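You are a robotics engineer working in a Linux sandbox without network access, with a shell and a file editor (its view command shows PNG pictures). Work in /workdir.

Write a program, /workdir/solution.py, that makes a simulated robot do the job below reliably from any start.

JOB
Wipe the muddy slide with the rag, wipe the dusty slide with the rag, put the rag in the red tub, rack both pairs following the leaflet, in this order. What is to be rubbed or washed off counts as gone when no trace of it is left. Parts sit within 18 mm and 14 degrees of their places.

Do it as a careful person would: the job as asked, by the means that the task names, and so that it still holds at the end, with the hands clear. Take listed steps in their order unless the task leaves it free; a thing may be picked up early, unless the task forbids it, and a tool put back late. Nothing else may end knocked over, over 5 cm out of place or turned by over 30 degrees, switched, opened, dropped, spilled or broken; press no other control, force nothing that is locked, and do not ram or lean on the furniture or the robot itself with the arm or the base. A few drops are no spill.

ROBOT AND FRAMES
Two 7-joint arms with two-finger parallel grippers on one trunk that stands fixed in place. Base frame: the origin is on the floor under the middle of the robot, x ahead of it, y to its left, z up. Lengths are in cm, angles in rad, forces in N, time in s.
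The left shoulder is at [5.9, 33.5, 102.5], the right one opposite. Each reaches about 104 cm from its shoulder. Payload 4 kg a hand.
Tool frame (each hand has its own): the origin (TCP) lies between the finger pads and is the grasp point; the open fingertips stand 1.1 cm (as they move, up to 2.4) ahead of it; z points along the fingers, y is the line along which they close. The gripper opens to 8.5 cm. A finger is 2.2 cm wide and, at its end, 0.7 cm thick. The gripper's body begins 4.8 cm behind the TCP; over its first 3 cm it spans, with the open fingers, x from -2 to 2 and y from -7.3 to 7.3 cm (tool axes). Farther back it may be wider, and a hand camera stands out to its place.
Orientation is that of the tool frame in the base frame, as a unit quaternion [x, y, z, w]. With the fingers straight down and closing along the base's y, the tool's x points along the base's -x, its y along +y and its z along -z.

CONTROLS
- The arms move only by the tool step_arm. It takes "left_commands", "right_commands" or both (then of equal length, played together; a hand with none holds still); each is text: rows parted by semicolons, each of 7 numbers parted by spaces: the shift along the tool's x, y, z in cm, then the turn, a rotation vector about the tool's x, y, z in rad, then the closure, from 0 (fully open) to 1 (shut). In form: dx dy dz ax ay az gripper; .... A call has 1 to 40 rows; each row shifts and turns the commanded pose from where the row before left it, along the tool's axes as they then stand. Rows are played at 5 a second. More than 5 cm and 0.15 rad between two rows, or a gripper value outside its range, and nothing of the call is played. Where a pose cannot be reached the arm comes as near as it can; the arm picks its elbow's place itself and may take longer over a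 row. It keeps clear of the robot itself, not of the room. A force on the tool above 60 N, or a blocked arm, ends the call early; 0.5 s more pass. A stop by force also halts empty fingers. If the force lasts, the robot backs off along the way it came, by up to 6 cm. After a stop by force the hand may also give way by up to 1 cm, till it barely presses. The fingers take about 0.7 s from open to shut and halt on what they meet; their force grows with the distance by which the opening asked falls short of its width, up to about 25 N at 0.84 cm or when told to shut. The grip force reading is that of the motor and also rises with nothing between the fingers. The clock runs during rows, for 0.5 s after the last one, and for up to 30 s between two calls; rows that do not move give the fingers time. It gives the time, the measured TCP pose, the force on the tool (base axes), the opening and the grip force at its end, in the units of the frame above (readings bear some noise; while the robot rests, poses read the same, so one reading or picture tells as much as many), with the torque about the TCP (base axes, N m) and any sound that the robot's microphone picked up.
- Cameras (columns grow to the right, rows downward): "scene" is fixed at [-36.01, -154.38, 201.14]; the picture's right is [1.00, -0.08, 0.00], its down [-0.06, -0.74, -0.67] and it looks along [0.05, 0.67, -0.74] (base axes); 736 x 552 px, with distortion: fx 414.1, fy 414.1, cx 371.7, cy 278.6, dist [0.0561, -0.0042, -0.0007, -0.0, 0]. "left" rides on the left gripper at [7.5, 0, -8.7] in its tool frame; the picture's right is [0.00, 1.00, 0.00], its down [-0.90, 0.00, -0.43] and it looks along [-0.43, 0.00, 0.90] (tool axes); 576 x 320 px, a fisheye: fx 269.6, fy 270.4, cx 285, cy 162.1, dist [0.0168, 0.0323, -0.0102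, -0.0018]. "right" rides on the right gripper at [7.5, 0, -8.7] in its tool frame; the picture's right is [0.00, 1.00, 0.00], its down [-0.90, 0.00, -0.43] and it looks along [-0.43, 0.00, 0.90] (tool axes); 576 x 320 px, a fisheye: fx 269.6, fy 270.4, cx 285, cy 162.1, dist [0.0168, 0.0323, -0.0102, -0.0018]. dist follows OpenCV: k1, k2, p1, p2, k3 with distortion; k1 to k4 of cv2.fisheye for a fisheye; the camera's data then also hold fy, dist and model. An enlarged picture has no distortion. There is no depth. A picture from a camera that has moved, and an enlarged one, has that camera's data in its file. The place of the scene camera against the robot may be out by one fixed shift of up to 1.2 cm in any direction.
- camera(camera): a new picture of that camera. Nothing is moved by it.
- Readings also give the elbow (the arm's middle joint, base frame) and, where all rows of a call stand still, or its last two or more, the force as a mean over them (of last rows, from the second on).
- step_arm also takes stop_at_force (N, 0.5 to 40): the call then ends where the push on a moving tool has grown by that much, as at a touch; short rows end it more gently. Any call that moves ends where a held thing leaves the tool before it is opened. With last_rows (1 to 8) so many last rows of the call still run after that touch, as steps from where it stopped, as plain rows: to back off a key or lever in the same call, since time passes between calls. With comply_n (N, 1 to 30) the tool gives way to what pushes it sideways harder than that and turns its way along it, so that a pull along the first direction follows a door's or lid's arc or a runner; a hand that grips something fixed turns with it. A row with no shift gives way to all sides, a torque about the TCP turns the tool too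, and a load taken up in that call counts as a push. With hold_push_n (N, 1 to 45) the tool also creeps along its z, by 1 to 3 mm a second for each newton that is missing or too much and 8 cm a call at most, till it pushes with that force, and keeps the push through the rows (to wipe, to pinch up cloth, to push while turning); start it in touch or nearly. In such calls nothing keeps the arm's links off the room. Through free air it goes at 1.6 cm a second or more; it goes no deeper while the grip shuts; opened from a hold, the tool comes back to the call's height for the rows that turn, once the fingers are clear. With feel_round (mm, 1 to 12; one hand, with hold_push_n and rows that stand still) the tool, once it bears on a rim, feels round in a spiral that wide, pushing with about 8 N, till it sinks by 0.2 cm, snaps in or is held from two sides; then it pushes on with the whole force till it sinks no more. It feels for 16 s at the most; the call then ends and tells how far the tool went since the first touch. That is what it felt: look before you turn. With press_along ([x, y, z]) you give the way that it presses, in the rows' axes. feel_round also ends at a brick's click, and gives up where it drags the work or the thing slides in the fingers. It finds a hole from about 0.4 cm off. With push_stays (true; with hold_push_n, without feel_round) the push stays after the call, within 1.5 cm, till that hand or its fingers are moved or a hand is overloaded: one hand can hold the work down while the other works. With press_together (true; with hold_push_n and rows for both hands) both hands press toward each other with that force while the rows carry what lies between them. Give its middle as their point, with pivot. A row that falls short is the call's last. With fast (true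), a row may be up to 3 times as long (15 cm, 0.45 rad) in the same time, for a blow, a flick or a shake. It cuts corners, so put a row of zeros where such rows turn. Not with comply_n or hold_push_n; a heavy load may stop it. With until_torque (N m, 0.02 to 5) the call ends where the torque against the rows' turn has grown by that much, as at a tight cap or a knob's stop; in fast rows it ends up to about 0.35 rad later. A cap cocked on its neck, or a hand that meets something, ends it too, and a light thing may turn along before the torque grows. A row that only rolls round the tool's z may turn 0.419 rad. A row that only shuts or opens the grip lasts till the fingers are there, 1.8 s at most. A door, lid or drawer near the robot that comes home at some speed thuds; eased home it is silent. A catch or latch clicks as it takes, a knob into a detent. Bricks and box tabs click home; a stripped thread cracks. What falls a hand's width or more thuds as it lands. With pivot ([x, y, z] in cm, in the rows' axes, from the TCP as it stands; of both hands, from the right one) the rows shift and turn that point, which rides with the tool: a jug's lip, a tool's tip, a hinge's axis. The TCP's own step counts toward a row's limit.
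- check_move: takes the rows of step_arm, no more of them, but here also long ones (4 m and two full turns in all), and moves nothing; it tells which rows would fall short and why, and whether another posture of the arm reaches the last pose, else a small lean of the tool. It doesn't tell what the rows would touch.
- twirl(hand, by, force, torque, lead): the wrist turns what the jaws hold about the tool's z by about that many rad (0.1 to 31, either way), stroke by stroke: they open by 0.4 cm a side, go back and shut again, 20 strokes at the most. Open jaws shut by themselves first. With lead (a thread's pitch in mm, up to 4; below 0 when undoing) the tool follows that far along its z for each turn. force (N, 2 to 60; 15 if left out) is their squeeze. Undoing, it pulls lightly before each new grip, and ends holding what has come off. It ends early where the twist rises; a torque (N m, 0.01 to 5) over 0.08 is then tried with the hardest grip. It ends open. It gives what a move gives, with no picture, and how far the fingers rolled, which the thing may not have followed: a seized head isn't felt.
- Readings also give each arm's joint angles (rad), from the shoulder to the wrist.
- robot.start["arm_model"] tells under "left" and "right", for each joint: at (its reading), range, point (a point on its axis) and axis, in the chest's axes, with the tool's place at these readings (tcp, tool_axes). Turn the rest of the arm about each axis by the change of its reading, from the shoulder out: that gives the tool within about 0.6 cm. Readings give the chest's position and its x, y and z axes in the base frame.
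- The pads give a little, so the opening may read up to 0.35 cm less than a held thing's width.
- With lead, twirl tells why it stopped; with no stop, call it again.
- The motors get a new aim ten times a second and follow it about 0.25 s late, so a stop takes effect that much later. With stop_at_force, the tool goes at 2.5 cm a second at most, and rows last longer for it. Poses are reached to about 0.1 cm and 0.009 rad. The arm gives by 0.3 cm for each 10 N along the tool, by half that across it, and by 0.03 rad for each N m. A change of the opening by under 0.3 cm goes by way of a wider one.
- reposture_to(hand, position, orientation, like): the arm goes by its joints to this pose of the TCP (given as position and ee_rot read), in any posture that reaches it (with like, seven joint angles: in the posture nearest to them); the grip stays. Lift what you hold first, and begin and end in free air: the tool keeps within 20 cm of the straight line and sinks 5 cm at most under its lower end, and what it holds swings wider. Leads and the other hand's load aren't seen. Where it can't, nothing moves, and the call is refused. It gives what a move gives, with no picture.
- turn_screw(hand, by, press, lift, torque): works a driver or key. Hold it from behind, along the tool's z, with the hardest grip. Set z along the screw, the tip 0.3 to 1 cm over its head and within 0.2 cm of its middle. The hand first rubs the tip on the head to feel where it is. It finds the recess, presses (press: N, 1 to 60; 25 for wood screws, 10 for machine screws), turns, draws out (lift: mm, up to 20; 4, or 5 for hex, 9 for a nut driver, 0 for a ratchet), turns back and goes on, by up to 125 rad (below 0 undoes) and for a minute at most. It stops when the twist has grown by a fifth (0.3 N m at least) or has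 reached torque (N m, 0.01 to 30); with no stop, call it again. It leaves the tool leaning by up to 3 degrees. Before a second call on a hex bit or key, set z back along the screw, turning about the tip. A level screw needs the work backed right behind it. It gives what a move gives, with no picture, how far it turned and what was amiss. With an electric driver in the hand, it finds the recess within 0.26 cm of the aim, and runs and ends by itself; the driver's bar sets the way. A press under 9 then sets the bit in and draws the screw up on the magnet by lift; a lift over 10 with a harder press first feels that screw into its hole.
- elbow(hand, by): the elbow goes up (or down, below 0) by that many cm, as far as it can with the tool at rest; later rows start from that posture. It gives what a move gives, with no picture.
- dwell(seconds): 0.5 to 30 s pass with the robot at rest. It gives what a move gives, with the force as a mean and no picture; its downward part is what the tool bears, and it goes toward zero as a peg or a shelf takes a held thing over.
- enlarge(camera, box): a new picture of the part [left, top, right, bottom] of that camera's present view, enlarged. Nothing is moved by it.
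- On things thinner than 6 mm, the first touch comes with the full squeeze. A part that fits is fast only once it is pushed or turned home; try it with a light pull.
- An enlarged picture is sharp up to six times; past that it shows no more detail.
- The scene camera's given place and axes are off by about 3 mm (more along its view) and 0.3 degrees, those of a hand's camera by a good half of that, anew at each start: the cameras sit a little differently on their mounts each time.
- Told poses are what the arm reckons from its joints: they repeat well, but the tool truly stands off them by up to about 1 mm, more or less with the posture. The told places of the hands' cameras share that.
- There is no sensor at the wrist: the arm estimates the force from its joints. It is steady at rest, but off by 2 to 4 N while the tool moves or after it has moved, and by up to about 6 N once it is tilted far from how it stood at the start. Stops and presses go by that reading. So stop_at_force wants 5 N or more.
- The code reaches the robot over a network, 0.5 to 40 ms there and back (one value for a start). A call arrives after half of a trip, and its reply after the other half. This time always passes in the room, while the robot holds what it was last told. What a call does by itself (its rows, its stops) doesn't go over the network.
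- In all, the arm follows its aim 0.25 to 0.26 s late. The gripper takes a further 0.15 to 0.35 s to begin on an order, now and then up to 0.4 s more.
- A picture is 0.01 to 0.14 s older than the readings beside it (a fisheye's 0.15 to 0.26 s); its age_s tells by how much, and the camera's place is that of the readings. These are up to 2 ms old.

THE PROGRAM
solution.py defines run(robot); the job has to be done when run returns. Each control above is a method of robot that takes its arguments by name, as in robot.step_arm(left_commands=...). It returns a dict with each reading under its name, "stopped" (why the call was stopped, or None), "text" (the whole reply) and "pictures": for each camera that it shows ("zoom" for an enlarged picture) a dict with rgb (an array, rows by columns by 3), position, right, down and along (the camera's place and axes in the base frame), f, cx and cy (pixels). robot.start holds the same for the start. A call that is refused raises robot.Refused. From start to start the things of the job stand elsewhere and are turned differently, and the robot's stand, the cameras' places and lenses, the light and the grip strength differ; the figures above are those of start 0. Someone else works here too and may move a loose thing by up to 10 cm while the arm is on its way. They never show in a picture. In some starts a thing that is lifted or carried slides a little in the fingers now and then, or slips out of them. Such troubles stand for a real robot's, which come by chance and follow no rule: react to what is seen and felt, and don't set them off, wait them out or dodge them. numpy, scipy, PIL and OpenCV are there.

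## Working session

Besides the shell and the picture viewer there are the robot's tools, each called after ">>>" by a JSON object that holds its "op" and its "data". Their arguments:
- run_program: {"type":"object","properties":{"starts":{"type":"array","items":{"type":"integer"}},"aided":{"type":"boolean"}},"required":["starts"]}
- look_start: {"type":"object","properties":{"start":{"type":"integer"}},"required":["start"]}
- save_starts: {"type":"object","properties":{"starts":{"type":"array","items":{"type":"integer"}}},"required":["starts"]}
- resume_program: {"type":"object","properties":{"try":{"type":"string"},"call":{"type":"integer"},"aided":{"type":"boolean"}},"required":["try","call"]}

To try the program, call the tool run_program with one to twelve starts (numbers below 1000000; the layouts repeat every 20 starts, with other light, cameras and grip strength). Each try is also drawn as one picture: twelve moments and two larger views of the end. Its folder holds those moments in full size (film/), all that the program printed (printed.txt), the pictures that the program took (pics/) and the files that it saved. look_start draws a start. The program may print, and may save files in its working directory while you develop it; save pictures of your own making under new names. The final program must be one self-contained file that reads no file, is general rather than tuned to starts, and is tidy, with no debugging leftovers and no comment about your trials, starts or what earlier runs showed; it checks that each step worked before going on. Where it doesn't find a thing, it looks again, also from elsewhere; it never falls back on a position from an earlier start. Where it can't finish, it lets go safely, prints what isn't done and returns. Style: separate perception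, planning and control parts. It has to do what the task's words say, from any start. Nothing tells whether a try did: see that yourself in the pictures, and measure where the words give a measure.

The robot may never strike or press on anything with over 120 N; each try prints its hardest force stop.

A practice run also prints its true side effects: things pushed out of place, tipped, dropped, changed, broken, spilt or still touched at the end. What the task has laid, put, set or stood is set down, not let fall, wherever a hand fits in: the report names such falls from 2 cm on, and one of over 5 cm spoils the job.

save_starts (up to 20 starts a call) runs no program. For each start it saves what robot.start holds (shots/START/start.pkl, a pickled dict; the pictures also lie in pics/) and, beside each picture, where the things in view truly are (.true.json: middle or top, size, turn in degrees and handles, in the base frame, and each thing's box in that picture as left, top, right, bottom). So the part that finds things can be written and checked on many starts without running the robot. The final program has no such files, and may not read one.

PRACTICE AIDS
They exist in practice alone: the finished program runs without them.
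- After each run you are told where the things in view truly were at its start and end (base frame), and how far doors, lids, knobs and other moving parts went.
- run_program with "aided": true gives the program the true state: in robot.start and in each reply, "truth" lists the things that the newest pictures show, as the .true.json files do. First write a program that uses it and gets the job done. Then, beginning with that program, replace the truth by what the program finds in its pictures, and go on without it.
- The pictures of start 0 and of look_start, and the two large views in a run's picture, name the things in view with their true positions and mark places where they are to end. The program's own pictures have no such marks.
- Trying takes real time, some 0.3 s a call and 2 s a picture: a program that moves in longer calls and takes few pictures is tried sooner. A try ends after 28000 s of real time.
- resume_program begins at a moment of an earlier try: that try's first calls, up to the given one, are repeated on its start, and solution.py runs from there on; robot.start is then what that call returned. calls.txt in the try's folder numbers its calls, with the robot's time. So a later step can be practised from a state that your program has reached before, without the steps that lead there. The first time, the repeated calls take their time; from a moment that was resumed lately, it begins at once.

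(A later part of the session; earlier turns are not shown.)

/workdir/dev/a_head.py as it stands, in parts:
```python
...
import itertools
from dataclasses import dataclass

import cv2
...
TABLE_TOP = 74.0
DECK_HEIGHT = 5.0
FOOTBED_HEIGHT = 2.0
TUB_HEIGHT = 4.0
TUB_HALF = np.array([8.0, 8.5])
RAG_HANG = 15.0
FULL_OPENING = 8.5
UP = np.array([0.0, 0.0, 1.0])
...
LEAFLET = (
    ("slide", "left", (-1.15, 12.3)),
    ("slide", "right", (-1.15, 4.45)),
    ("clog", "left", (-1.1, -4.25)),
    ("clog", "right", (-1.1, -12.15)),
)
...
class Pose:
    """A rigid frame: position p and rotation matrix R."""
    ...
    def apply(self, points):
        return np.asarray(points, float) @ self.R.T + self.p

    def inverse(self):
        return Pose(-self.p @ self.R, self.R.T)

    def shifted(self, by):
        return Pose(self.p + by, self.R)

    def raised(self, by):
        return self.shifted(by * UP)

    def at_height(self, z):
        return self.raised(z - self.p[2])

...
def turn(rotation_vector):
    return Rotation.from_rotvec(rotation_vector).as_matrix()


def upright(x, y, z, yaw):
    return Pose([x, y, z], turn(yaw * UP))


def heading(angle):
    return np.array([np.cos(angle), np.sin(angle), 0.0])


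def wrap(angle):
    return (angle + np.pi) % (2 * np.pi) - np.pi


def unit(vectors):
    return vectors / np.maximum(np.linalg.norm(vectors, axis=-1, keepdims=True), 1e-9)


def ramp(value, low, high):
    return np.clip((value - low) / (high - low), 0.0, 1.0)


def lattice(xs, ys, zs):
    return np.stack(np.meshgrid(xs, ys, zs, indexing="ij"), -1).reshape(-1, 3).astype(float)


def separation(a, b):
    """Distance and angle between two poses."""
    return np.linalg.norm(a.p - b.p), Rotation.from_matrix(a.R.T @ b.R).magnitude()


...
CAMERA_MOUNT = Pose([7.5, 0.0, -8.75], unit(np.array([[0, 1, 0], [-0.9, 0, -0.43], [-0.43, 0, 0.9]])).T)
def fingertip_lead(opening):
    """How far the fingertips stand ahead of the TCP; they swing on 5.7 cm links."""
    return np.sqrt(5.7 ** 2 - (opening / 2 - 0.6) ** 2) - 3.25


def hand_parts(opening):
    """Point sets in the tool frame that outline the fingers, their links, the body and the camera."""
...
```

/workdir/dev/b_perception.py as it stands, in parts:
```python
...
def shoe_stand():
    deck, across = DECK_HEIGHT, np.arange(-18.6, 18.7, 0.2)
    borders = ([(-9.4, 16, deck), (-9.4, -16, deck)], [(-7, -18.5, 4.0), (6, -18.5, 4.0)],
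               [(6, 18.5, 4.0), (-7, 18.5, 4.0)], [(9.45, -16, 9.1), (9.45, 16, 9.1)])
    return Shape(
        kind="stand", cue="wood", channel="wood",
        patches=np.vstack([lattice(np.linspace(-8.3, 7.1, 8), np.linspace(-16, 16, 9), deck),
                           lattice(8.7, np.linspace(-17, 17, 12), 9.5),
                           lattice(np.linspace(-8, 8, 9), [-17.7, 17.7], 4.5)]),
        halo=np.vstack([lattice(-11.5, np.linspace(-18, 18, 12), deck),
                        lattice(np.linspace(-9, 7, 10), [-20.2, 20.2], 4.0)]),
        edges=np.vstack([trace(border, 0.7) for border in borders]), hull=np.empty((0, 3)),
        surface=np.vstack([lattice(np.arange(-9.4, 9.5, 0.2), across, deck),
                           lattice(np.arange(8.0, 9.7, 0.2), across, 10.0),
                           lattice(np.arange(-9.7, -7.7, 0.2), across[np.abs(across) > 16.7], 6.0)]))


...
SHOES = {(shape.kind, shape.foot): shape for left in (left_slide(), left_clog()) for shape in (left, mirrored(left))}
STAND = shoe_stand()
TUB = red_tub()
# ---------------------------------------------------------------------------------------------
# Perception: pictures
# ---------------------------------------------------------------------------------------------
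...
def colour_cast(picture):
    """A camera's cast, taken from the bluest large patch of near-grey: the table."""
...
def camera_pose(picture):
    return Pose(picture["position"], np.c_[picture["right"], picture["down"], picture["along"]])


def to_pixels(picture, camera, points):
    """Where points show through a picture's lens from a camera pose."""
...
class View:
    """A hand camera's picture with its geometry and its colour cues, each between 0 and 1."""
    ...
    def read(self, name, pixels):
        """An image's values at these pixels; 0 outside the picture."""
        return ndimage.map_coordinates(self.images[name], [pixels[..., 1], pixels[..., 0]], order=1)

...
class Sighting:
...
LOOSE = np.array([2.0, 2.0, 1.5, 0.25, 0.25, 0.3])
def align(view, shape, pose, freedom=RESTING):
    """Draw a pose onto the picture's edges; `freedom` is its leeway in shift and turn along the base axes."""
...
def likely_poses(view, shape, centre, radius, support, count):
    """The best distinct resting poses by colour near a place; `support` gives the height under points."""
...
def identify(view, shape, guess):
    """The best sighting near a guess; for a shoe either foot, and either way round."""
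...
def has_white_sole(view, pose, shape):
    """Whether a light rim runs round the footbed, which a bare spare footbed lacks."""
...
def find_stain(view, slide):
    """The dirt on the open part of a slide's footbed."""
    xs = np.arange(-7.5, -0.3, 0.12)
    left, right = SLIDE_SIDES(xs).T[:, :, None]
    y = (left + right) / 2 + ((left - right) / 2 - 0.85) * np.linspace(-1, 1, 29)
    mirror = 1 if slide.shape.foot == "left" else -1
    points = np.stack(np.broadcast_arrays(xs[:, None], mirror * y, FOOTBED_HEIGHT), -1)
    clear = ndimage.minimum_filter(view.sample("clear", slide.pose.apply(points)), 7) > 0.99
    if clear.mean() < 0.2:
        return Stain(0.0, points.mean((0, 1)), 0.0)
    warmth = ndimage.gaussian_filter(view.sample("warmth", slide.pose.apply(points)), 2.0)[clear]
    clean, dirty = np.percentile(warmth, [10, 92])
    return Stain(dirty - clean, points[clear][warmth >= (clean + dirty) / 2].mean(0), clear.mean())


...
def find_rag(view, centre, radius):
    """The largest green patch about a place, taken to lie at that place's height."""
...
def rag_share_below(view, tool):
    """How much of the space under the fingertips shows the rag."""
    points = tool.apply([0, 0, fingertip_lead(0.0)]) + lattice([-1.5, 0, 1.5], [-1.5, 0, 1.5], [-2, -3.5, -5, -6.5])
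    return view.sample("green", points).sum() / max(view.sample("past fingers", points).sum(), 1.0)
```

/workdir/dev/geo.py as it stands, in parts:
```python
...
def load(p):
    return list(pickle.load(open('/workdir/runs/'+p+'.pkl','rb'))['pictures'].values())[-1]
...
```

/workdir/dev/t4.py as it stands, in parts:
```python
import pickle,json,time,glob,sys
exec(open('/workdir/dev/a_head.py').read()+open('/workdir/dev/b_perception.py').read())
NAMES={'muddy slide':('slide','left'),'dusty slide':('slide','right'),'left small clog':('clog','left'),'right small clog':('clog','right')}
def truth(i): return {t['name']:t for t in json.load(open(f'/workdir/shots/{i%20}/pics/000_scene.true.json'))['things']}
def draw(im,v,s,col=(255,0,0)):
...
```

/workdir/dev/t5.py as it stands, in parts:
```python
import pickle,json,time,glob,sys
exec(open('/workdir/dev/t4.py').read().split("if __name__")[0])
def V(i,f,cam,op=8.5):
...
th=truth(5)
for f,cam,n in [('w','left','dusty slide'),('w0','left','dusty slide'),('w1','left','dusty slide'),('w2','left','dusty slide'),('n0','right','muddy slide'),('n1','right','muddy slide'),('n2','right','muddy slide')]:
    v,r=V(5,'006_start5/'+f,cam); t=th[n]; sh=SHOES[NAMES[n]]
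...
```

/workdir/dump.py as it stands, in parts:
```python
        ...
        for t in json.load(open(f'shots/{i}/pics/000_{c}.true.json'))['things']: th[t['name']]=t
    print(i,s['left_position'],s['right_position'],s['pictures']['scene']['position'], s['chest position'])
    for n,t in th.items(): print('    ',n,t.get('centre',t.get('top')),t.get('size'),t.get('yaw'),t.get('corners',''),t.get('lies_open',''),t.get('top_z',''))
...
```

View /workdir/pics/v.png

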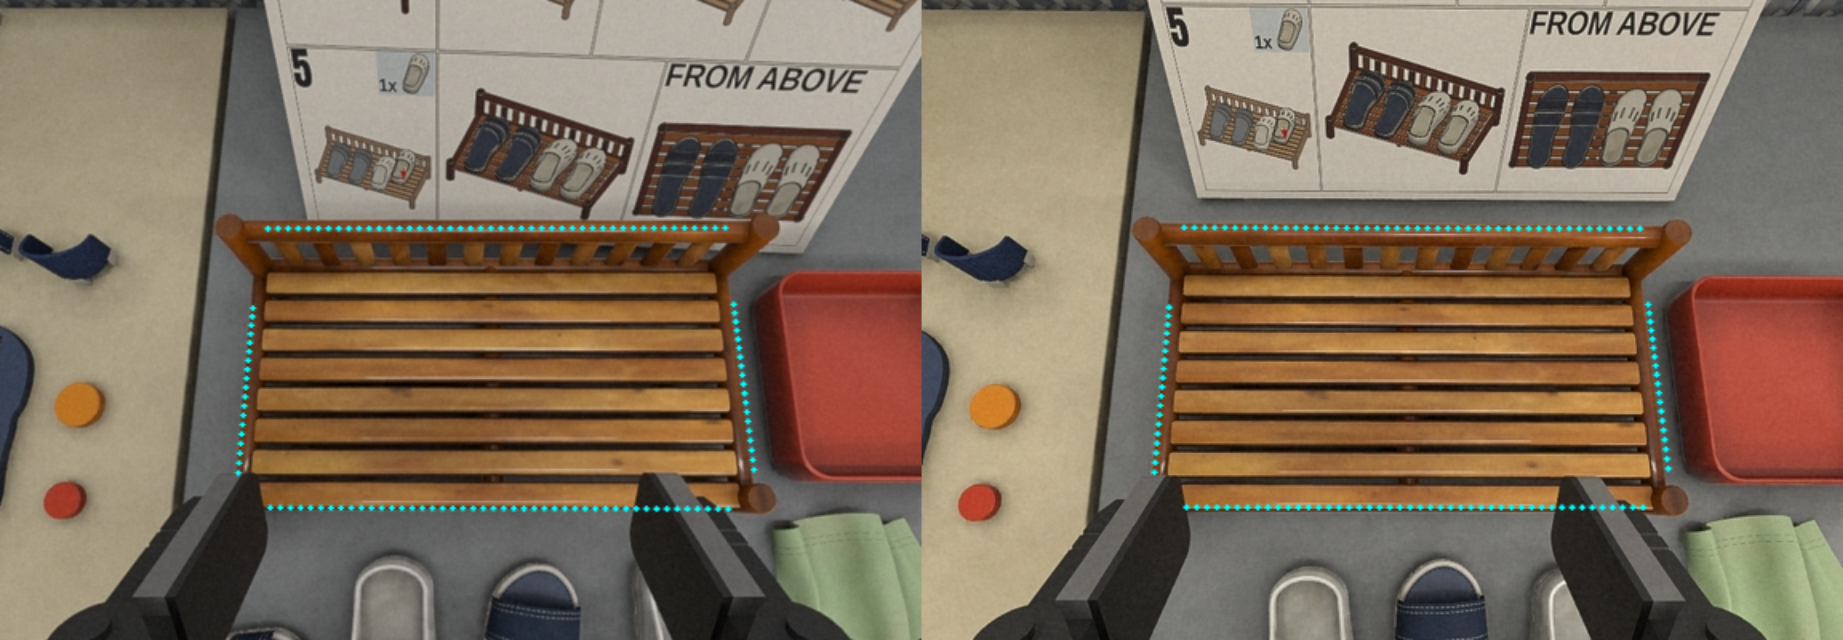

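```bash
cd /workdir && python - <<'E'
s=open('dev/b_perception.py').read()
s=s.replace("[(-7, -18.5, 4.0), (6, -18.5, 4.0)]","[(-7, -18.3, 4.0), (6, -18.3, 4.0)]").replace("[(6, 18.5, 4.0), (-7, 18.5, 4.0)], [(9.45, -16, 9.1), (9.45, 16, 9.1)]","[(6, 18.3, 4.0), (-7, 18.3, 4.0)], [(9.55, -16, 9.5), (9.55, 16, 9.5)]")
s=s.replace('''    clean, dirty = np.percentile(warmth, [10, 92])
''','''    shading = np.c_[points[clear][:, :2], np.ones(clear.sum())]
    warmth = warmth - shading @ np.linalg.lstsq(shading, warmth, rcond=None)[0]
    clean, dirty = np.percentile(warmth, [10, 92])
''')
open('dev/b_perception.py','w').write(s)
E
cat > dev/c_planning.py <<'E'
# ---------------------------------------------------------------------------------------------
# Planning: what the arms can reach
# ---------------------------------------------------------------------------------------------

def tool_axes(spin, tilt=0.0):
    """Fingers down, the camera's side toward `spin` and the fingers leaning that way by `tilt`."""
    return turn(spin * UP) @ turn([0.0, -tilt, 0.0]) @ np.diag([1.0, -1.0, -1.0])


class Arm:
    """One arm's reach, reckoned with its elbow up."""

    UPPER_ARM, FOREARM, HAND = 42.1, 31.4, 31.0

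    def __init__(self, name, shoulder):
        self.name, self.shoulder = name, shoulder
        self.side = np.sign(shoulder[1])

    def bearing(self, point):
        return np.arctan2(*(point - self.shoulder)[1::-1])

    def wrist(self, tool):
        return tool.p - self.HAND * tool.R[:, 2]

    def posture(self, tool):
        """The wrist's distance from the shoulder, its bend and its roll from the middle of its range."""
        wrist = self.wrist(tool) - self.shoulder
        span, across = np.linalg.norm(wrist), unit(np.cross(UP, wrist))
        cosine = (span ** 2 + self.FOREARM ** 2 - self.UPPER_ARM ** 2) / (2 * span * self.FOREARM)
        forearm = turn(np.arccos(np.clip(cosine, -1, 1)) * across) @ wrist / span
        hinge = np.cross(forearm, tool.R[:, 2])
        bend = np.arctan2(hinge @ across, forearm @ tool.R[:, 2])
        return span, bend, np.arctan2(hinge @ tool.R[:, 0], -hinge @ tool.R[:, 1])

    def strain(self, *tools):
        """0 where all the poses are easy, and 1 or more where one is out of reach."""
        span, bend, roll = np.array([self.posture(tool) for tool in tools]).T
        return np.max([(span - 65) / 7, (38 - span) / 8, (bend - 1.7) / 0.25, (0.6 - bend) / 0.35,
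                       (np.abs(roll) - 2.45) / 0.45], initial=0.0)

    def _attitude(self, tool):
        """The tool's lean from straight down, and its spin counted the way that the wrist can roll."""
        lean = unit(np.cross(-UP, tool.R[:, 2])) * np.arccos(np.clip(-tool.R[2, 2], -1, 1))
        spin = Pose(tool.p, turn(-lean) @ tool.R).yaw
        rolled = self.bearing(self.wrist(tool)) + self.posture(tool)[2]
        return np.r_[tool.p, lean, rolled + wrap(spin - rolled)]

    def path(self, start, goal, stride):
        """Tool poses on the straight way to a goal, each a row's length from the one before."""
        begin, end = self._attitude(start), self._attitude(goal)
        if separation(start, goal)[1] < 0.4:
            end[6] = begin[6] + wrap(end[6] - begin[6])
        change = end - begin
        rows = max(np.linalg.norm(change[:3]) / stride, (np.linalg.norm(change[3:6]) + abs(change[6])) / 0.135, 1)
        return [Pose(state[:3], turn(state[3:6]) @ tool_axes(state[6]))
                for state in np.linspace(begin, end, int(np.ceil(rows)) + 1)[1:]]

    def rest(self, y=None):
        """A pose to wait in, high over the table."""
        return Pose([50.0, self.side * 45.0 if y is None else y, TABLE_TOP + 27], tool_axes(0.0, 0.25))

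    def viewpoints(self, target, distance, spins=(0.0,)):
        """Tool poses from which the camera sees a place past the fingers, with their costs."""
        found = []
        for spin, tilt, aside in itertools.product((*spins, self.bearing(target)), np.radians([12, 2, 22, 32, 42]),
                                                   np.radians([0, -15, 15, -30, 30])):
            axes = tool_axes(spin, tilt)
            sight = axes @ CAMERA_MOUNT.R @ turn([0.235, 0, 0]) @ [np.sin(aside), 0, np.cos(aside)]
            tool = Pose(target - distance * sight - axes @ CAMERA_MOUNT.p, axes)
            strain = self.strain(tool)
            if strain < 0.9 and tool.p[2] >= TABLE_TOP + 14:
                found.append((4 * np.arccos(min(-sight[2], 1.0)) + strain + 0.5 * (spin not in spins), tool))
        return found


class Obstacles:
    """The room that the things take up, each taken as solid down to the table."""

    CELL, CORNER, SIZE = 0.2, np.array([20.0, -70.0]), (450, 750)
    LEVELS = TABLE_TOP + np.arange(1.0, 11.1, 0.5)

    def __init__(self, sightings, stand):
        heights = np.zeros(self.SIZE)
        for sighting in (*sightings, stand):
            surface = sighting.pose.apply(sighting.shape.surface)
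            np.maximum.at(heights, self._cells(surface), surface[:, 2])
        self.to_stand = stand.pose.inverse()
        self.gaps = self.CELL * np.stack([
            cv2.distanceTransform((heights < level - 0.25).astype(np.uint8), cv2.DIST_L2, 5)
            for level in self.LEVELS], -1)

    def _cells(self, points):
        cells = np.rint((points[:, :2] - self.CORNER) / self.CELL).astype(int)
        return tuple(np.clip(cells, 0, np.array(self.SIZE) - 1).T)

    def clearance(self, points):
        """The least distance from these points to a thing, or to the leaflet behind the stand."""
        to_things = np.hypot(self.gaps[self._cells(points)], np.maximum(points[:, 2:] - self.LEVELS, 0)).min()
        return min(to_things, 12.5 - self.to_stand.apply(points)[:, 0].max())

    def hand_clearance(self, tool, opening):
        return self.clearance(tool.apply(hand_outline(round(opening, 1))))


# ---------------------------------------------------------------------------------------------
# Planning: moving a shoe
# ---------------------------------------------------------------------------------------------

HOVER = 7.5
RELEASE_GAP = 1.1


@dataclass(eq=False)
class Transfer:
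    arm: Arm
    hold: Pose      # the tool in the shoe's frame
    width: float    # of the shoe between the fingers
    opening: float  # of the fingers as they come down
    cost: float


def holds(shape):
    """Ways to hold a shoe across its sole: the tool in its frame, the width there and a cost."""
    for (rank, (x, y, width)), spin, lean in itertools.product(enumerate(shape.grips), (0.0, np.pi), range(-35, 40, 5)):
        tilt = np.radians(lean)
        tip_height = {"slide": 0.45, "clog": 0.7}[shape.kind]
        axes = tool_axes(spin, tilt)
        tip = np.array([x, y, tip_height + 1.1 * abs(np.sin(tilt))])
        tool = Pose(tip - axes[:, 2] * fingertip_lead(width) + [0.8 * axes[0, 2], 0, 0], axes)
        yield tool, width, 0.25 * rank + 0.8 * abs(tilt) + 0.2 * (spin > 0)


def plan_transfer(arms, shoe, goal, others, stand):
    """The best way to take a shoe to a goal in one grip, or None."""
    around, beside = Obstacles([shoe, *others], stand), Obstacles(others, stand)
    options = []
    for hold, width, cost in holds(shoe.shape):
        pick, place = shoe.pose @ hold, goal @ hold
        above = [pick.raised(DECK_HEIGHT + HOVER), place.raised(HOVER)]
        strains = [(arm.strain(pick, place, *above), arm) for arm in arms]
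        if min(strain for strain, _ in strains) >= 1:
            continue
        room, opening = max((min(around.hand_clearance(pick, width + gap), 1.0), width + gap)
                            for gap in (0.8, 1.2, 1.6, 2.0, 2.4))
        room_there = min(beside.hand_clearance(place.raised(0.4), width + RELEASE_GAP), 0.7)
        if min(room, room_there) > 0.1:
            options += [Transfer(arm, hold, width, opening, cost + 2 * strain ** 2 - 2 * room - 2 * room_there)
                        for strain, arm in strains if strain < 1]
    return min(options, key=lambda option: option.cost, default=None)


def plan_stopover(arms, shoe, yaw, others, stand, serves):
    """A free pose on the table, with the transfer to it, from which the work can go on; or None."""
    obstacles = Obstacles(others, stand)
    spots = [stand.pose.apply([x, y, 0.0]) for x in (-22.0, -24.5) for y in np.arange(-30.0, 31.0, 3.0)]
    for turned in (0.0, 0.4, -0.4):
        for spot in sorted(spots, key=lambda spot: np.linalg.norm(spot - shoe.pose.p)):
            pose = upright(*spot, yaw + turned)
            if obstacles.clearance(pose.apply(underside(shoe.shape))) > 1.8 and serves(pose):
                transfer = plan_transfer(arms, shoe, pose, others, stand)
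                if transfer:
                    return pose, transfer
    return None


def underside(shape):
    return shape.surface[::5] * [1, 1, 0]


def plan_carry(arm, shape, hold, pick, place, obstacles):
    """The lowest height of the TCP at which a held shoe clears everything on its way."""
    in_hand = hold.inverse().apply(underside(shape))
    for height in TABLE_TOP + hold.p[2] + np.arange(7.5, 14.0, 1.0):
        way = arm.path(pick.at_height(height), place.at_height(height), 1.5)
        margins = np.clip([np.linalg.norm((tool.p - place.p)[:2]) / 5 for tool in way], 0.2, 1.3)
        if all(obstacles.clearance(tool.apply(in_hand)) >= margin for tool, margin in zip(way, margins)):
            break
    return height


# ---------------------------------------------------------------------------------------------
# Planning: working with the rag
# ---------------------------------------------------------------------------------------------

def plan_touch(arm, points, obstacles, spins=(), rise=RAG_HANG + 5):
    """The best tool pose for the shut fingers to touch the first of these points and reach the others.

    Gives the pose and its cost, which is infinite where there is none.
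    """
    best = None, np.inf
    bearing = arm.bearing(points[0])
    for spin, tilt in itertools.product((*spins, *(bearing + np.radians([0, -30, 30]))), np.radians(range(0, 45, 4))):
        axes = tool_axes(spin, tilt)
        tools = [Pose(point - axes @ [-1.1 * ramp(tilt, 0.0, 0.2), 0, fingertip_lead(0.0)], axes) for point in points]
        strain = arm.strain(*tools, tools[0].raised(0.5 * rise))
        room = min(1.5, *(obstacles.hand_clearance(tool.raised(1.5), 0.3) for tool in tools))
        cost = 2 * tilt + strain ** 2 + 2 * ramp(arm.strain(tools[0].raised(rise)), 0.6, 1.1) - room
        cost += 0.4 * (spin not in spins)
        if strain < 1 and room > 0.5 and cost < best[1]:
            best = tools[0], cost
    return best


def within_reach(arm, tool):
    """The pose with its fingers leaning away from the shoulder as far as it takes to reach it."""
    across = np.cross(heading(arm.bearing(tool.p)), UP)
    leaning = [Pose(tool.p, turn(lean * across) @ tool.R) for lean in np.arange(0.0, 0.6, 0.04)]
    return next((pose for pose in leaning if arm.strain(pose) < 1), tool)


def wiping_strokes(centre):
    """A closed run of points in a slide's frame that scrubs to and fro over a stain."""
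    lanes = [(x, y, 0.0) for y in (0.0, 0.6, 0.0, -0.6) for x in (-1.2, -2.4, -1.2, 0.0, 1.0, 0.0)]
    return np.r_[np.clip(centre[0], -4.6, -3.6), 0.0, FOOTBED_HEIGHT] + np.array([(0.0, 0.0, 0.0), *lanes])


E
cat > dev/d_control.py <<'E'
# ---------------------------------------------------------------------------------------------
# Control
# ---------------------------------------------------------------------------------------------

class Setback(Exception):
    """A step went wrong; it may be tried again."""


class Hand:
    """Moves one arm, works its fingers and takes pictures with its camera."""

    TOUCH = 7.0

    def __init__(self, body, name):
        start = body.reading
        self.body, self.name = body, name
        shoulder = start["chest position"] + np.array(start["arm_model"][name]["point"][1]) @ start["chest axes"]
        self.arm = Arm(name, shoulder)
        self.lens = body.robot.camera(camera=name)["pictures"][name]
        self.mount = self.pose.inverse() @ camera_pose(self.lens)
        self.cast = colour_cast(self.lens)
        self.closure = 0.0
        self.load = None

    @property
    def pose(self):
        reading = self.body.reading
        return Pose(reading[f"{self.name}_position"], Rotation.from_quat(reading[f"{self.name}_ee_rot"]).as_matrix())

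    @property
    def opening(self):
        return float(np.clip(self.body.reading[f"{self.name}_width"], 0.0, FULL_OPENING))

    @property
    def safe_height(self):
        """The lowest height of the TCP at which the hand and its load pass over everything."""
        return TABLE_TOP + (RAG_HANG + 7.0 if self.load == "rag" else 15.0)

    def follow(self, poses, **options):
        """Play poses as rows; tells why the robot stopped early, or None."""
        for first in range(0, len(poses), 40):
            part = poses[first:first + 40]
            steps = (before.inverse() @ after for before, after in zip([self.pose, *part], part))
            rows = (np.r_[step.p, Rotation.from_matrix(step.R).as_rotvec(), self.closure] for step in steps)
            text = "; ".join(" ".join(f"{value:.4f}" for value in row) for row in rows)
            reply = self.body.reading = self.body.robot.step_arm(**{f"{self.name}_commands": text}, **options)
            if reply["stopped"]:
                return reply["stopped"]
            if "out of reach" in reply["text"]:
                return "out of reach"
        return None

    def move(self, *goals, stride=4.0):
        """Go through free air by straight ways."""
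        if self.load:
            stride = min(stride, 3.0)
        poses = [pose for start, goal in zip([self.pose, *goals], goals) for pose in self.arm.path(start, goal, stride)]
        why = self.follow(poses + poses[-1:])
        distance, angle = separation(self.pose, goals[-1])
        if distance > 1.0 or angle > 0.08:
            raise Setback(f"the {self.name} hand did not get where it should ({why})")

    def travel(self, goal):
        """Go to a pose over the top of everything, with the other hand out of the way."""
        self.body.make_way(self, goal)
        over = [within_reach(self.arm, pose.at_height(self.safe_height)) for pose in (self.pose, goal)
                if pose.p[2] < self.safe_height - 0.5]
        self.move(*over, goal)

    def rise(self):
        if self.pose.p[2] < self.safe_height - 0.5:
            self.move(self.pose.raised(0.7), self.pose.raised(2.0),
                      within_reach(self.arm, self.pose.at_height(max(self.safe_height, self.pose.p[2] + 2.0))))

    def lower(self, goal, beyond=0.0):
        """Come down to a pose and slowly `beyond` it, stopping at a touch; gives the height left above the pose."""
        poses = self.arm.path(self.pose, goal.raised(0.5), 0.5)
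        poses += self.arm.path(poses[-1], goal.raised(-beyond), 0.2)
        self.follow(poses, stop_at_force=self.TOUCH)
        return self.pose.p[2] - goal.p[2]

    def set_fingers(self, opening, **options):
        self.closure = float(np.clip(1 - opening / FULL_OPENING, 0.0, 1.0))
        self.follow([self.pose] * 4, **options)

    def release(self, opening):
        self.load = None
        self.set_fingers(opening)

    def pressing(self, force):
        """The options that keep the tool pressed down on what is under it."""
        return {"hold_push_n": force, "press_along": [float(value) for value in -UP @ self.pose.R]}

    def rub(self, shifts, force):
        return self.follow([self.pose.shifted(shift) for shift in shifts], **self.pressing(force))

    def look(self, points=None):
        """A new view: all that the camera sees, or enlarged to some points. None if these are out of sight."""
        if points is None:
            picture = self.body.robot.camera(camera=self.name)["pictures"][self.name]
        else:
            pixels = to_pixels(self.lens, self.pose @ self.mount, points)
            size = self.lens["rgb"].shape[1::-1]
            low, high = np.clip([pixels.min(0) - 12, pixels.max(0) + 12], 0, size).astype(int)
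            if (high - low).min() < 20:
                return None
            picture = self.body.robot.enlarge(camera=self.name, box=np.r_[low, high].tolist())["pictures"]["zoom"]
        return View(picture, self.cast, self.opening)


class Body:
    """The robot with its two hands, which keep to their own sides of each other."""

    SPACING = 27.0

    def __init__(self, robot):
        self.robot, self.reading = robot, robot.start
        self.hands = {name: Hand(self, name) for name in ("left", "right")}
        self.arms = [hand.arm for hand in self.hands.values()]

    def other(self, hand):
        return next(each for each in self.hands.values() if each is not hand)

    def unfold(self):
        """Bring both arms to rest with the elbows up and the wrists in the middle of their range."""
        for hand in self.hands.values():
            for lift in (6.0, 12.0, 0.0):
                goal = hand.arm.rest().raised(lift)
                try:
                    self.reading = self.robot.reposture_to(
                        hand=hand.name, position=goal.p.tolist(), like=[0, 0.3, 0, 1.6, 0, 1.1, 0],
                        orientation=Rotation.from_matrix(goal.R).as_quat().tolist())
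                    break
                except self.robot.Refused:
                    continue
            hand.move(goal)

    def make_way(self, hand, goal):
        """Move the other hand aside if it is too near to where this one is going."""
        other = self.other(hand)
        side = other.arm.side
        line = max(side * goal.p[1], side * hand.arm.wrist(goal)[1]) + self.SPACING
        if min(side * other.pose.p[1], side * other.arm.wrist(other.pose)[1]) < line:
            other.rise()
            other.move(within_reach(other.arm, other.arm.rest(side * max(line + 3.0, side * other.pose.p[1]))))


E
cat > dev/e_task.py <<'E'
# ---------------------------------------------------------------------------------------------
# The job: keeping track of the things
# ---------------------------------------------------------------------------------------------

class Scout:
    """Moves a free hand's camera over the table and remembers where each thing was last seen."""

    NEAR, MIDDLE, FAR = 29.0, 38.0, 48.0
    OUTLOOKS = np.c_[[(62, 5), (50, 25), (50, -15), (75, 20), (75, -20), (55, 48), (55, -40)], np.full(7, TABLE_TOP)]
    GOOD_MATCH = {"slide": 0.66, "clog": 0.5, "stand": 0.4, "tub": 0.45}

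    def __init__(self, body):
        self.body = body
        self.known = {}
        self.rag = None
        self.eye = body.hands["left"]

    @property
    def stand(self):
        return self.known[STAND]

    def others(self, shape=None):
        return [sighting for each, sighting in self.known.items() if each not in (shape, STAND)]

    def support(self, points):
        """The height of what a shoe would stand on at these points."""
        if STAND not in self.known:
            return np.full(len(points), TABLE_TOP)
        on_deck = (np.abs(self.stand.pose.inverse().apply(points)[:, :2]) < [9.5, 18.0]).all(1)
        return TABLE_TOP + DECK_HEIGHT * on_deck

    def vantages(self, target, distance, hand=None, spin=0.0, count=3):
        """Bring a camera over a place, again and again from elsewhere; yields its hand each time."""
        hands = [hand] if hand else [each for each in self.body.hands.values() if not each.load]
        options = sorted(((cost + 0.7 * (each is not self.eye), each, tool) for each in hands
                          for cost, tool in each.arm.viewpoints(target, distance, (spin,))), key=lambda o: o[0])
        used = []
        for _, each, tool in options:
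            if len(used) < count and all(np.linalg.norm(tool.apply(CAMERA_MOUNT.p) - place) > 6 for place in used):
                used.append(tool.apply(CAMERA_MOUNT.p))
                each.closure = 0.0
                each.travel(tool)
                self.eye = each
                yield each

    def examine(self, hand, shape, guess):
        """Look closely at a guessed pose and note the thing of this kind that is there, if any."""
        view = hand.look(guess.apply(np.vstack([shape.surface[::9], shape.halo])))
        if view is None:
            return None
        sighting = identify(view, shape, guess)
        if sighting.match < self.GOOD_MATCH[shape.kind] or sighting.seen < 0.4:
            return None
        if shape.kind == "slide" and not has_white_sole(view, sighting.pose, sighting.shape):
            return None
        for each in [each for each in SHOES.values() if each in self.known]:
            if shape.foot and np.linalg.norm(self.known[each].pose.p - sighting.pose.p) < 4:
                del self.known[each]
        self.known[sighting.shape] = sighting
        return sighting

    def scan(self, hand, shapes, centre, radius):
        """Seek things about a place from where a hand stands; gives those that were not found."""
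        view, missing = hand.look(), list(shapes)
        for kind in dict.fromkeys(shape.kind for shape in shapes):
            shape = next(each for each in shapes if each.kind == kind)
            support = self.support if shape.foot else lambda points: TABLE_TOP
            for guess in likely_poses(view, shape, centre, radius, support, 4 if shape.foot else 2):
                if any(each.kind == kind for each in missing):
                    sighting = self.examine(hand, shape, guess)
                    missing = [each for each in missing if not sighting or each is not sighting.shape]
        return missing

    def survey(self, shapes):
        """Search the table from one outlook after the other."""
        for outlook in self.OUTLOOKS:
            for hand in self.vantages(outlook, self.FAR, count=1):
                shapes = self.scan(hand, shapes, outlook, 40.0)
                if not shapes:
                    return
        raise Setback("could not find the " + ", the ".join(f"{shape.foot} {shape.kind}".strip() for shape in shapes))

    def locate(self, shape, hand=None, spin=0.0):
        """See anew, from straight above, where a thing is."""
        for _ in range(4):
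            if shape not in self.known:
                self.survey([shape])
            last = self.known[shape]
            for eye in self.vantages(last.pose.p + 3 * UP, self.NEAR if shape.foot else self.MIDDLE, hand, spin, 2):
                sighting = self.examine(eye, shape, last.pose)
                if (sighting and sighting.shape is shape) or not self.scan(eye, [shape], last.pose.p, 16.0):
                    if np.linalg.norm(self.known[shape].pose.p - last.pose.p) < 4:
                        return self.known[shape]
                    break
            else:
                self.survey([shape])
        raise Setback(f"could not get a good look at the {shape.kind}")

    def has_stayed(self, hand, sighting):
        """A last glance from where a hand stands: False if the thing is plainly not where it was."""
        view = hand.look(sighting.pose.apply(sighting.shape.surface[::9]))
        if view is None:
            return True
        again = align(view, sighting.shape, sighting.pose)
        distance, angle = separation(again.pose, sighting.pose)
        return again.seen < 0.3 or (again.match > 0.35 and distance < 0.9 and angle < 0.12)

    def locate_rag(self, hand=None):
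        """See anew, from straight above, where the rag is."""
        outlooks = iter(self.OUTLOOKS)
        for _ in range(len(self.OUTLOOKS) + 3):
            last = self.rag
            target = last.middle if last else next(outlooks, self.OUTLOOKS[0]) + 1.5 * UP
            self.rag = None
            for eye in self.vantages(target, self.MIDDLE if last else self.FAR, hand if last else None, count=1):
                self.rag = find_rag(eye.look(), target, 25.0 if last else 50.0)
            if last and self.rag and np.linalg.norm(self.rag.middle - target) < 5:
                return self.rag
        raise Setback("could not find the rag")


# ---------------------------------------------------------------------------------------------
# The job: its steps
# ---------------------------------------------------------------------------------------------

class Job:
    ATTEMPTS = 7
    CLEAN = 0.075
    WIPING_FORCE = 6.0

    def __init__(self, robot):
        self.body = Body(robot)
        self.scout = Scout(self.body)
        self.slides = {}

    def steps(self):
        """What is to be done, in order; each action tells whether its result has been seen."""
        steps = [("find the things", self.get_ready),
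                 ("wipe the muddy slide", partial(self.wipe, "muddy")),
                 ("wipe the dusty slide", partial(self.wipe, "dusty")),
                 ("put the rag in the red tub", self.put_rag_away)]
        steps += [(f"rack the {foot} {kind}", partial(self.rack, SHOES[kind, foot], place))
                  for kind, foot, place in LEAFLET]
        return steps + [("check the result", self.review)]

    def carry_out(self):
        steps = self.steps()
        while steps and self.persist(*steps[0]):
            steps.pop(0)
        self.withdraw()
        print("Not done: " + "; ".join(name for name, _ in steps) if steps else "The job is done.")

    def persist(self, name, action):
        for _ in range(self.ATTEMPTS):
            try:
                self.recover()
                if action():
                    return True
            except (Setback, self.body.robot.Refused) as trouble:
                print(f"While trying to {name}: {trouble}")
        return False

    def recover(self):
        """Set down a shoe that is still held and get the hands up from the table."""
        for hand in self.body.hands.values():
            if hand.load == "shoe":
                self.let_go(hand)
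            hand.rise()

    def let_go(self, hand):
        """Lower what a hand holds till it is borne, and open the fingers."""
        if hand.load == "rag" or hand.opening > 1.0:
            hand.lower(hand.pose.at_height(TABLE_TOP + 2.5), beyond=0.5)
        hand.release(hand.opening + 1.5)

    def withdraw(self):
        for hand in self.body.hands.values():
            try:
                if hand.load:
                    self.let_go(hand)
                hand.rise()
                hand.travel(hand.arm.rest())
            except (Setback, self.body.robot.Refused) as trouble:
                print(f"While withdrawing: {trouble}")

    def get_ready(self):
        scout = self.scout
        self.body.unfold()
        scout.survey([STAND, TUB, *SHOES.values()])
        scout.rag = find_rag(scout.eye.look(), scout.stand.pose.p + 1.5 * UP, 60.0)
        slides = [SHOES["slide", "right"], SHOES["slide", "left"]]
        dusty, muddy = sorted(slides, key=lambda shape: self.inspect(shape)[1].strength)
        self.slides = {"muddy": muddy, "dusty": dusty}
        return True

    # The rag

    def inspect(self, shape):
        """A slide and its stain, seen from above."""
        slide = self.scout.locate(shape)
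        heel = slide.pose.apply(lattice([-9.5, 1.0], [-4, 4], FOOTBED_HEIGHT))
        for eye in itertools.chain([self.scout.eye], self.scout.vantages(heel.mean(0), Scout.MIDDLE)):
            view = eye.look(heel)
            stain = view and find_stain(view, slide)
            if stain and stain.seen > 0.85:
                return slide, stain
        raise Setback("could not see the slide's footbed")

    def plan_wipe(self, arm, slide, strokes):
        ends = strokes[[0, np.argmin(strokes[:, 0]), np.argmax(strokes[:, 0])]]
        obstacles = Obstacles([slide, *self.scout.others(slide.shape)], self.scout.stand)
        return plan_touch(arm, slide.pose.apply(ends), obstacles, spins=(0.0,))

    def plan_drop(self, arm):
        floor = self.scout.known[TUB].pose.p + 1.6 * UP
        return plan_touch(arm, [floor], Obstacles(self.scout.others(), self.scout.stand), spins=(0.0,))

    def rag_hand(self):
        """The hand that holds the rag; the rag is picked up if no hand does."""
        for hand in self.body.hands.values():
            if hand.load == "rag":
                if self.holds_rag(hand):
                    return hand
                hand.release(FULL_OPENING)
        return self.pick_rag()

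    @staticmethod
    def holds_rag(hand):
        return rag_share_below(hand.look(), hand.pose) > 0.3 and hand.opening > 0.08

    def pick_rag(self):
        scout = self.scout
        obstacles = Obstacles([], scout.stand)

        def plan_pinch(arm, rag):
            return plan_touch(arm, [np.r_[rag.middle[:2], scout.support(rag.middle[None])]], obstacles, spins=(0.0,))

        def effort(hand):
            strokes = wiping_strokes(np.zeros(3))
            wipes = [self.plan_wipe(hand.arm, scout.known[shape], strokes)[1]
                     for shape in self.slides.values() if shape in scout.known]
            return 2 * plan_pinch(hand.arm, glimpse)[1] + np.minimum([*wipes, self.plan_drop(hand.arm)[1]], 9).sum()

        glimpse = scout.rag or scout.locate_rag()
        hand = min(self.body.hands.values(), key=effort)
        rag = scout.locate_rag(hand)
        pinch, _ = plan_pinch(hand.arm, rag)
        if pinch is None:
            raise Setback("the rag is out of reach")
        hand.closure = 0.3
        hand.travel(pinch.raised(9.0))
        again = find_rag(hand.look(), rag.middle, 20.0)
        if again is None or np.linalg.norm(again.cells - rag.middle, axis=1).min() > 1.5:
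            raise Setback("the rag has moved")
        hand.lower(pinch, beyond=1.2)
        hand.set_fingers(0.0, **hand.pressing(5.0))
        hand.load = "rag"
        hand.rise()
        if not self.holds_rag(hand):
            raise Setback("the rag did not come up")
        scout.rag = None
        return hand

    def wipe(self, dirt):
        shape = self.slides[dirt]
        hand = self.rag_hand()
        slide, stain = self.inspect(shape)
        strokes = wiping_strokes(stain.centre)
        touch, _ = self.plan_wipe(hand.arm, slide, strokes)
        if touch is None:
            self.stop_over(slide, [self.body.other(hand).arm],
                           lambda pose: self.plan_wipe(hand.arm, replace(slide, pose=pose), strokes)[0])
            return False
        hand.travel(within_reach(hand.arm, touch.at_height(hand.safe_height)))
        if not self.scout.has_stayed(self.body.other(hand), slide):
            raise Setback("the slide has moved")
        hand.move(touch.raised(4.5), stride=2.0)
        if not -0.9 < hand.lower(touch, beyond=1.2) < 1.8:
            raise Setback("the rag did not come down on the footbed")
        for _ in range(3):
            why = hand.rub((strokes - strokes[0])[::-1] @ slide.pose.R.T, self.WIPING_FORCE)
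            if why:
                raise Setback(why)
        hand.rise()
        if self.inspect(shape)[1].strength > self.CLEAN:
            raise Setback("there is still dirt on the slide")
        del self.slides[dirt]
        return True

    def put_rag_away(self):
        hand = self.rag_hand()
        self.scout.locate(TUB)
        drop, _ = self.plan_drop(hand.arm)
        if drop is None:
            raise Setback("the tub is out of reach")
        hand.travel(within_reach(hand.arm, drop.at_height(hand.safe_height)))
        hand.move(drop.raised(4.0), stride=1.2)
        hand.lower(drop)
        hand.release(5.0)
        hand.rise()
        return self.rag_is_in_tub(hand)

    def rag_is_in_tub(self, hand=None):
        tub = self.scout.locate(TUB, hand)
        rag = self.scout.rag = find_rag(self.scout.eye.look(), tub.pose.p + TUB_HEIGHT * UP, 25.0)
        return bool(rag) and (np.abs(tub.pose.inverse().apply(rag.cells)[:, :2]) < TUB_HALF + 0.3).all(1).mean() > 0.98

    # The shoes

    def rack(self, shape, place):
        scout = self.scout
        if shape not in scout.known:
            scout.locate(shape)
        if not any(self.is_on_stand(shoe) for shoe in scout.others()):
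            scout.locate(STAND)
        goal = scout.stand.pose @ upright(*place, DECK_HEIGHT, 0.0)
        shoe, arms = scout.known[shape], self.body.arms

        def plan(pose):
            return plan_transfer(arms, replace(shoe, pose=pose), goal, scout.others(shape), scout.stand)

        transfer = plan(shoe.pose)
        if transfer is None:
            self.stop_over(scout.locate(shape), arms, plan)
            return False
        self.move_shoe(shoe, goal, transfer)
        return self.is_racked(shape, place)

    @staticmethod
    def is_on_stand(shoe):
        return shoe.pose.p[2] > TABLE_TOP + DECK_HEIGHT / 2

    def is_racked(self, shape, place):
        scout = self.scout
        slot = scout.locate(STAND).pose @ upright(*place, DECK_HEIGHT, 0.0)
        shoe = scout.examine(scout.eye, shape, slot)
        if shoe is None or shoe.shape is not shape:
            shoe = scout.locate(shape)
        distance, angle = separation(shoe.pose, slot)
        return distance < 1.0 and angle < np.radians(7)

    def stop_over(self, shoe, arms, serves):
        """Set a shoe down elsewhere on the table, where `serves` says that the work can go on."""
        scout = self.scout
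        stopover = plan_stopover(arms, shoe, scout.stand.pose.yaw, scout.others(shoe.shape), scout.stand, serves)
        if stopover is None:
            raise Setback(f"found no way to move the {shoe.shape.kind}")
        self.move_shoe(shoe, *stopover)

    def move_shoe(self, planned, goal, transfer):
        scout, shape, hold = self.scout, planned.shape, transfer.hold
        hand = self.body.hands[transfer.arm.name]
        shoe = scout.locate(shape, hand, (planned.pose @ hold).yaw)
        distance, angle = separation(shoe.pose, planned.pose)
        if distance > 1.2 or angle > 0.15:
            raise Setback(f"the {shape.kind} has moved")
        pick = shoe.pose @ hold
        hand.closure = 1 - transfer.opening / FULL_OPENING
        hand.travel(pick.raised(HOVER))
        if not scout.has_stayed(hand, shoe):
            raise Setback(f"the {shape.kind} has moved")
        if hand.lower(pick) > 0.5:
            raise Setback("the fingers met something on their way down")
        hand.set_fingers(0.0)
        if abs(hand.opening - transfer.width) > 1.0:
            hand.release(transfer.opening)
            raise Setback(f"the fingers did not close across the {shape.kind}")
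        hand.load = "shoe"
        place = goal @ hold
        height = plan_carry(hand.arm, shape, hold, pick, place, Obstacles(scout.others(shape), scout.stand))
        hand.move(pick.raised(0.7), pick.raised(2.0), pick.at_height(height))
        hold = self.check_hold(hand, shape, hold)
        hand.move((goal @ hold).at_height(height))
        scout.known[shape] = replace(shoe, pose=goal)
        hold = self.check_hold(hand, shape, hold)
        place = goal @ hold
        hand.move(place.at_height(height))
        if hand.lower(place, beyond=0.8) > 0.8:
            raise Setback(f"the {shape.kind} met something on its way down")
        hand.release(transfer.width + RELEASE_GAP)
        hand.rise()

    def check_hold(self, hand, shape, hold):
        """How the shoe sits in the fingers now."""
        if hand.opening < 2.0:
            raise Setback(f"the {shape.kind} slipped out of the fingers")
        held = align(hand.look(), shape, hand.pose @ hold.inverse(), LOOSE)
        return hold

    def review(self):
        return True


def run(robot):
    Job(robot).carry_out()
E
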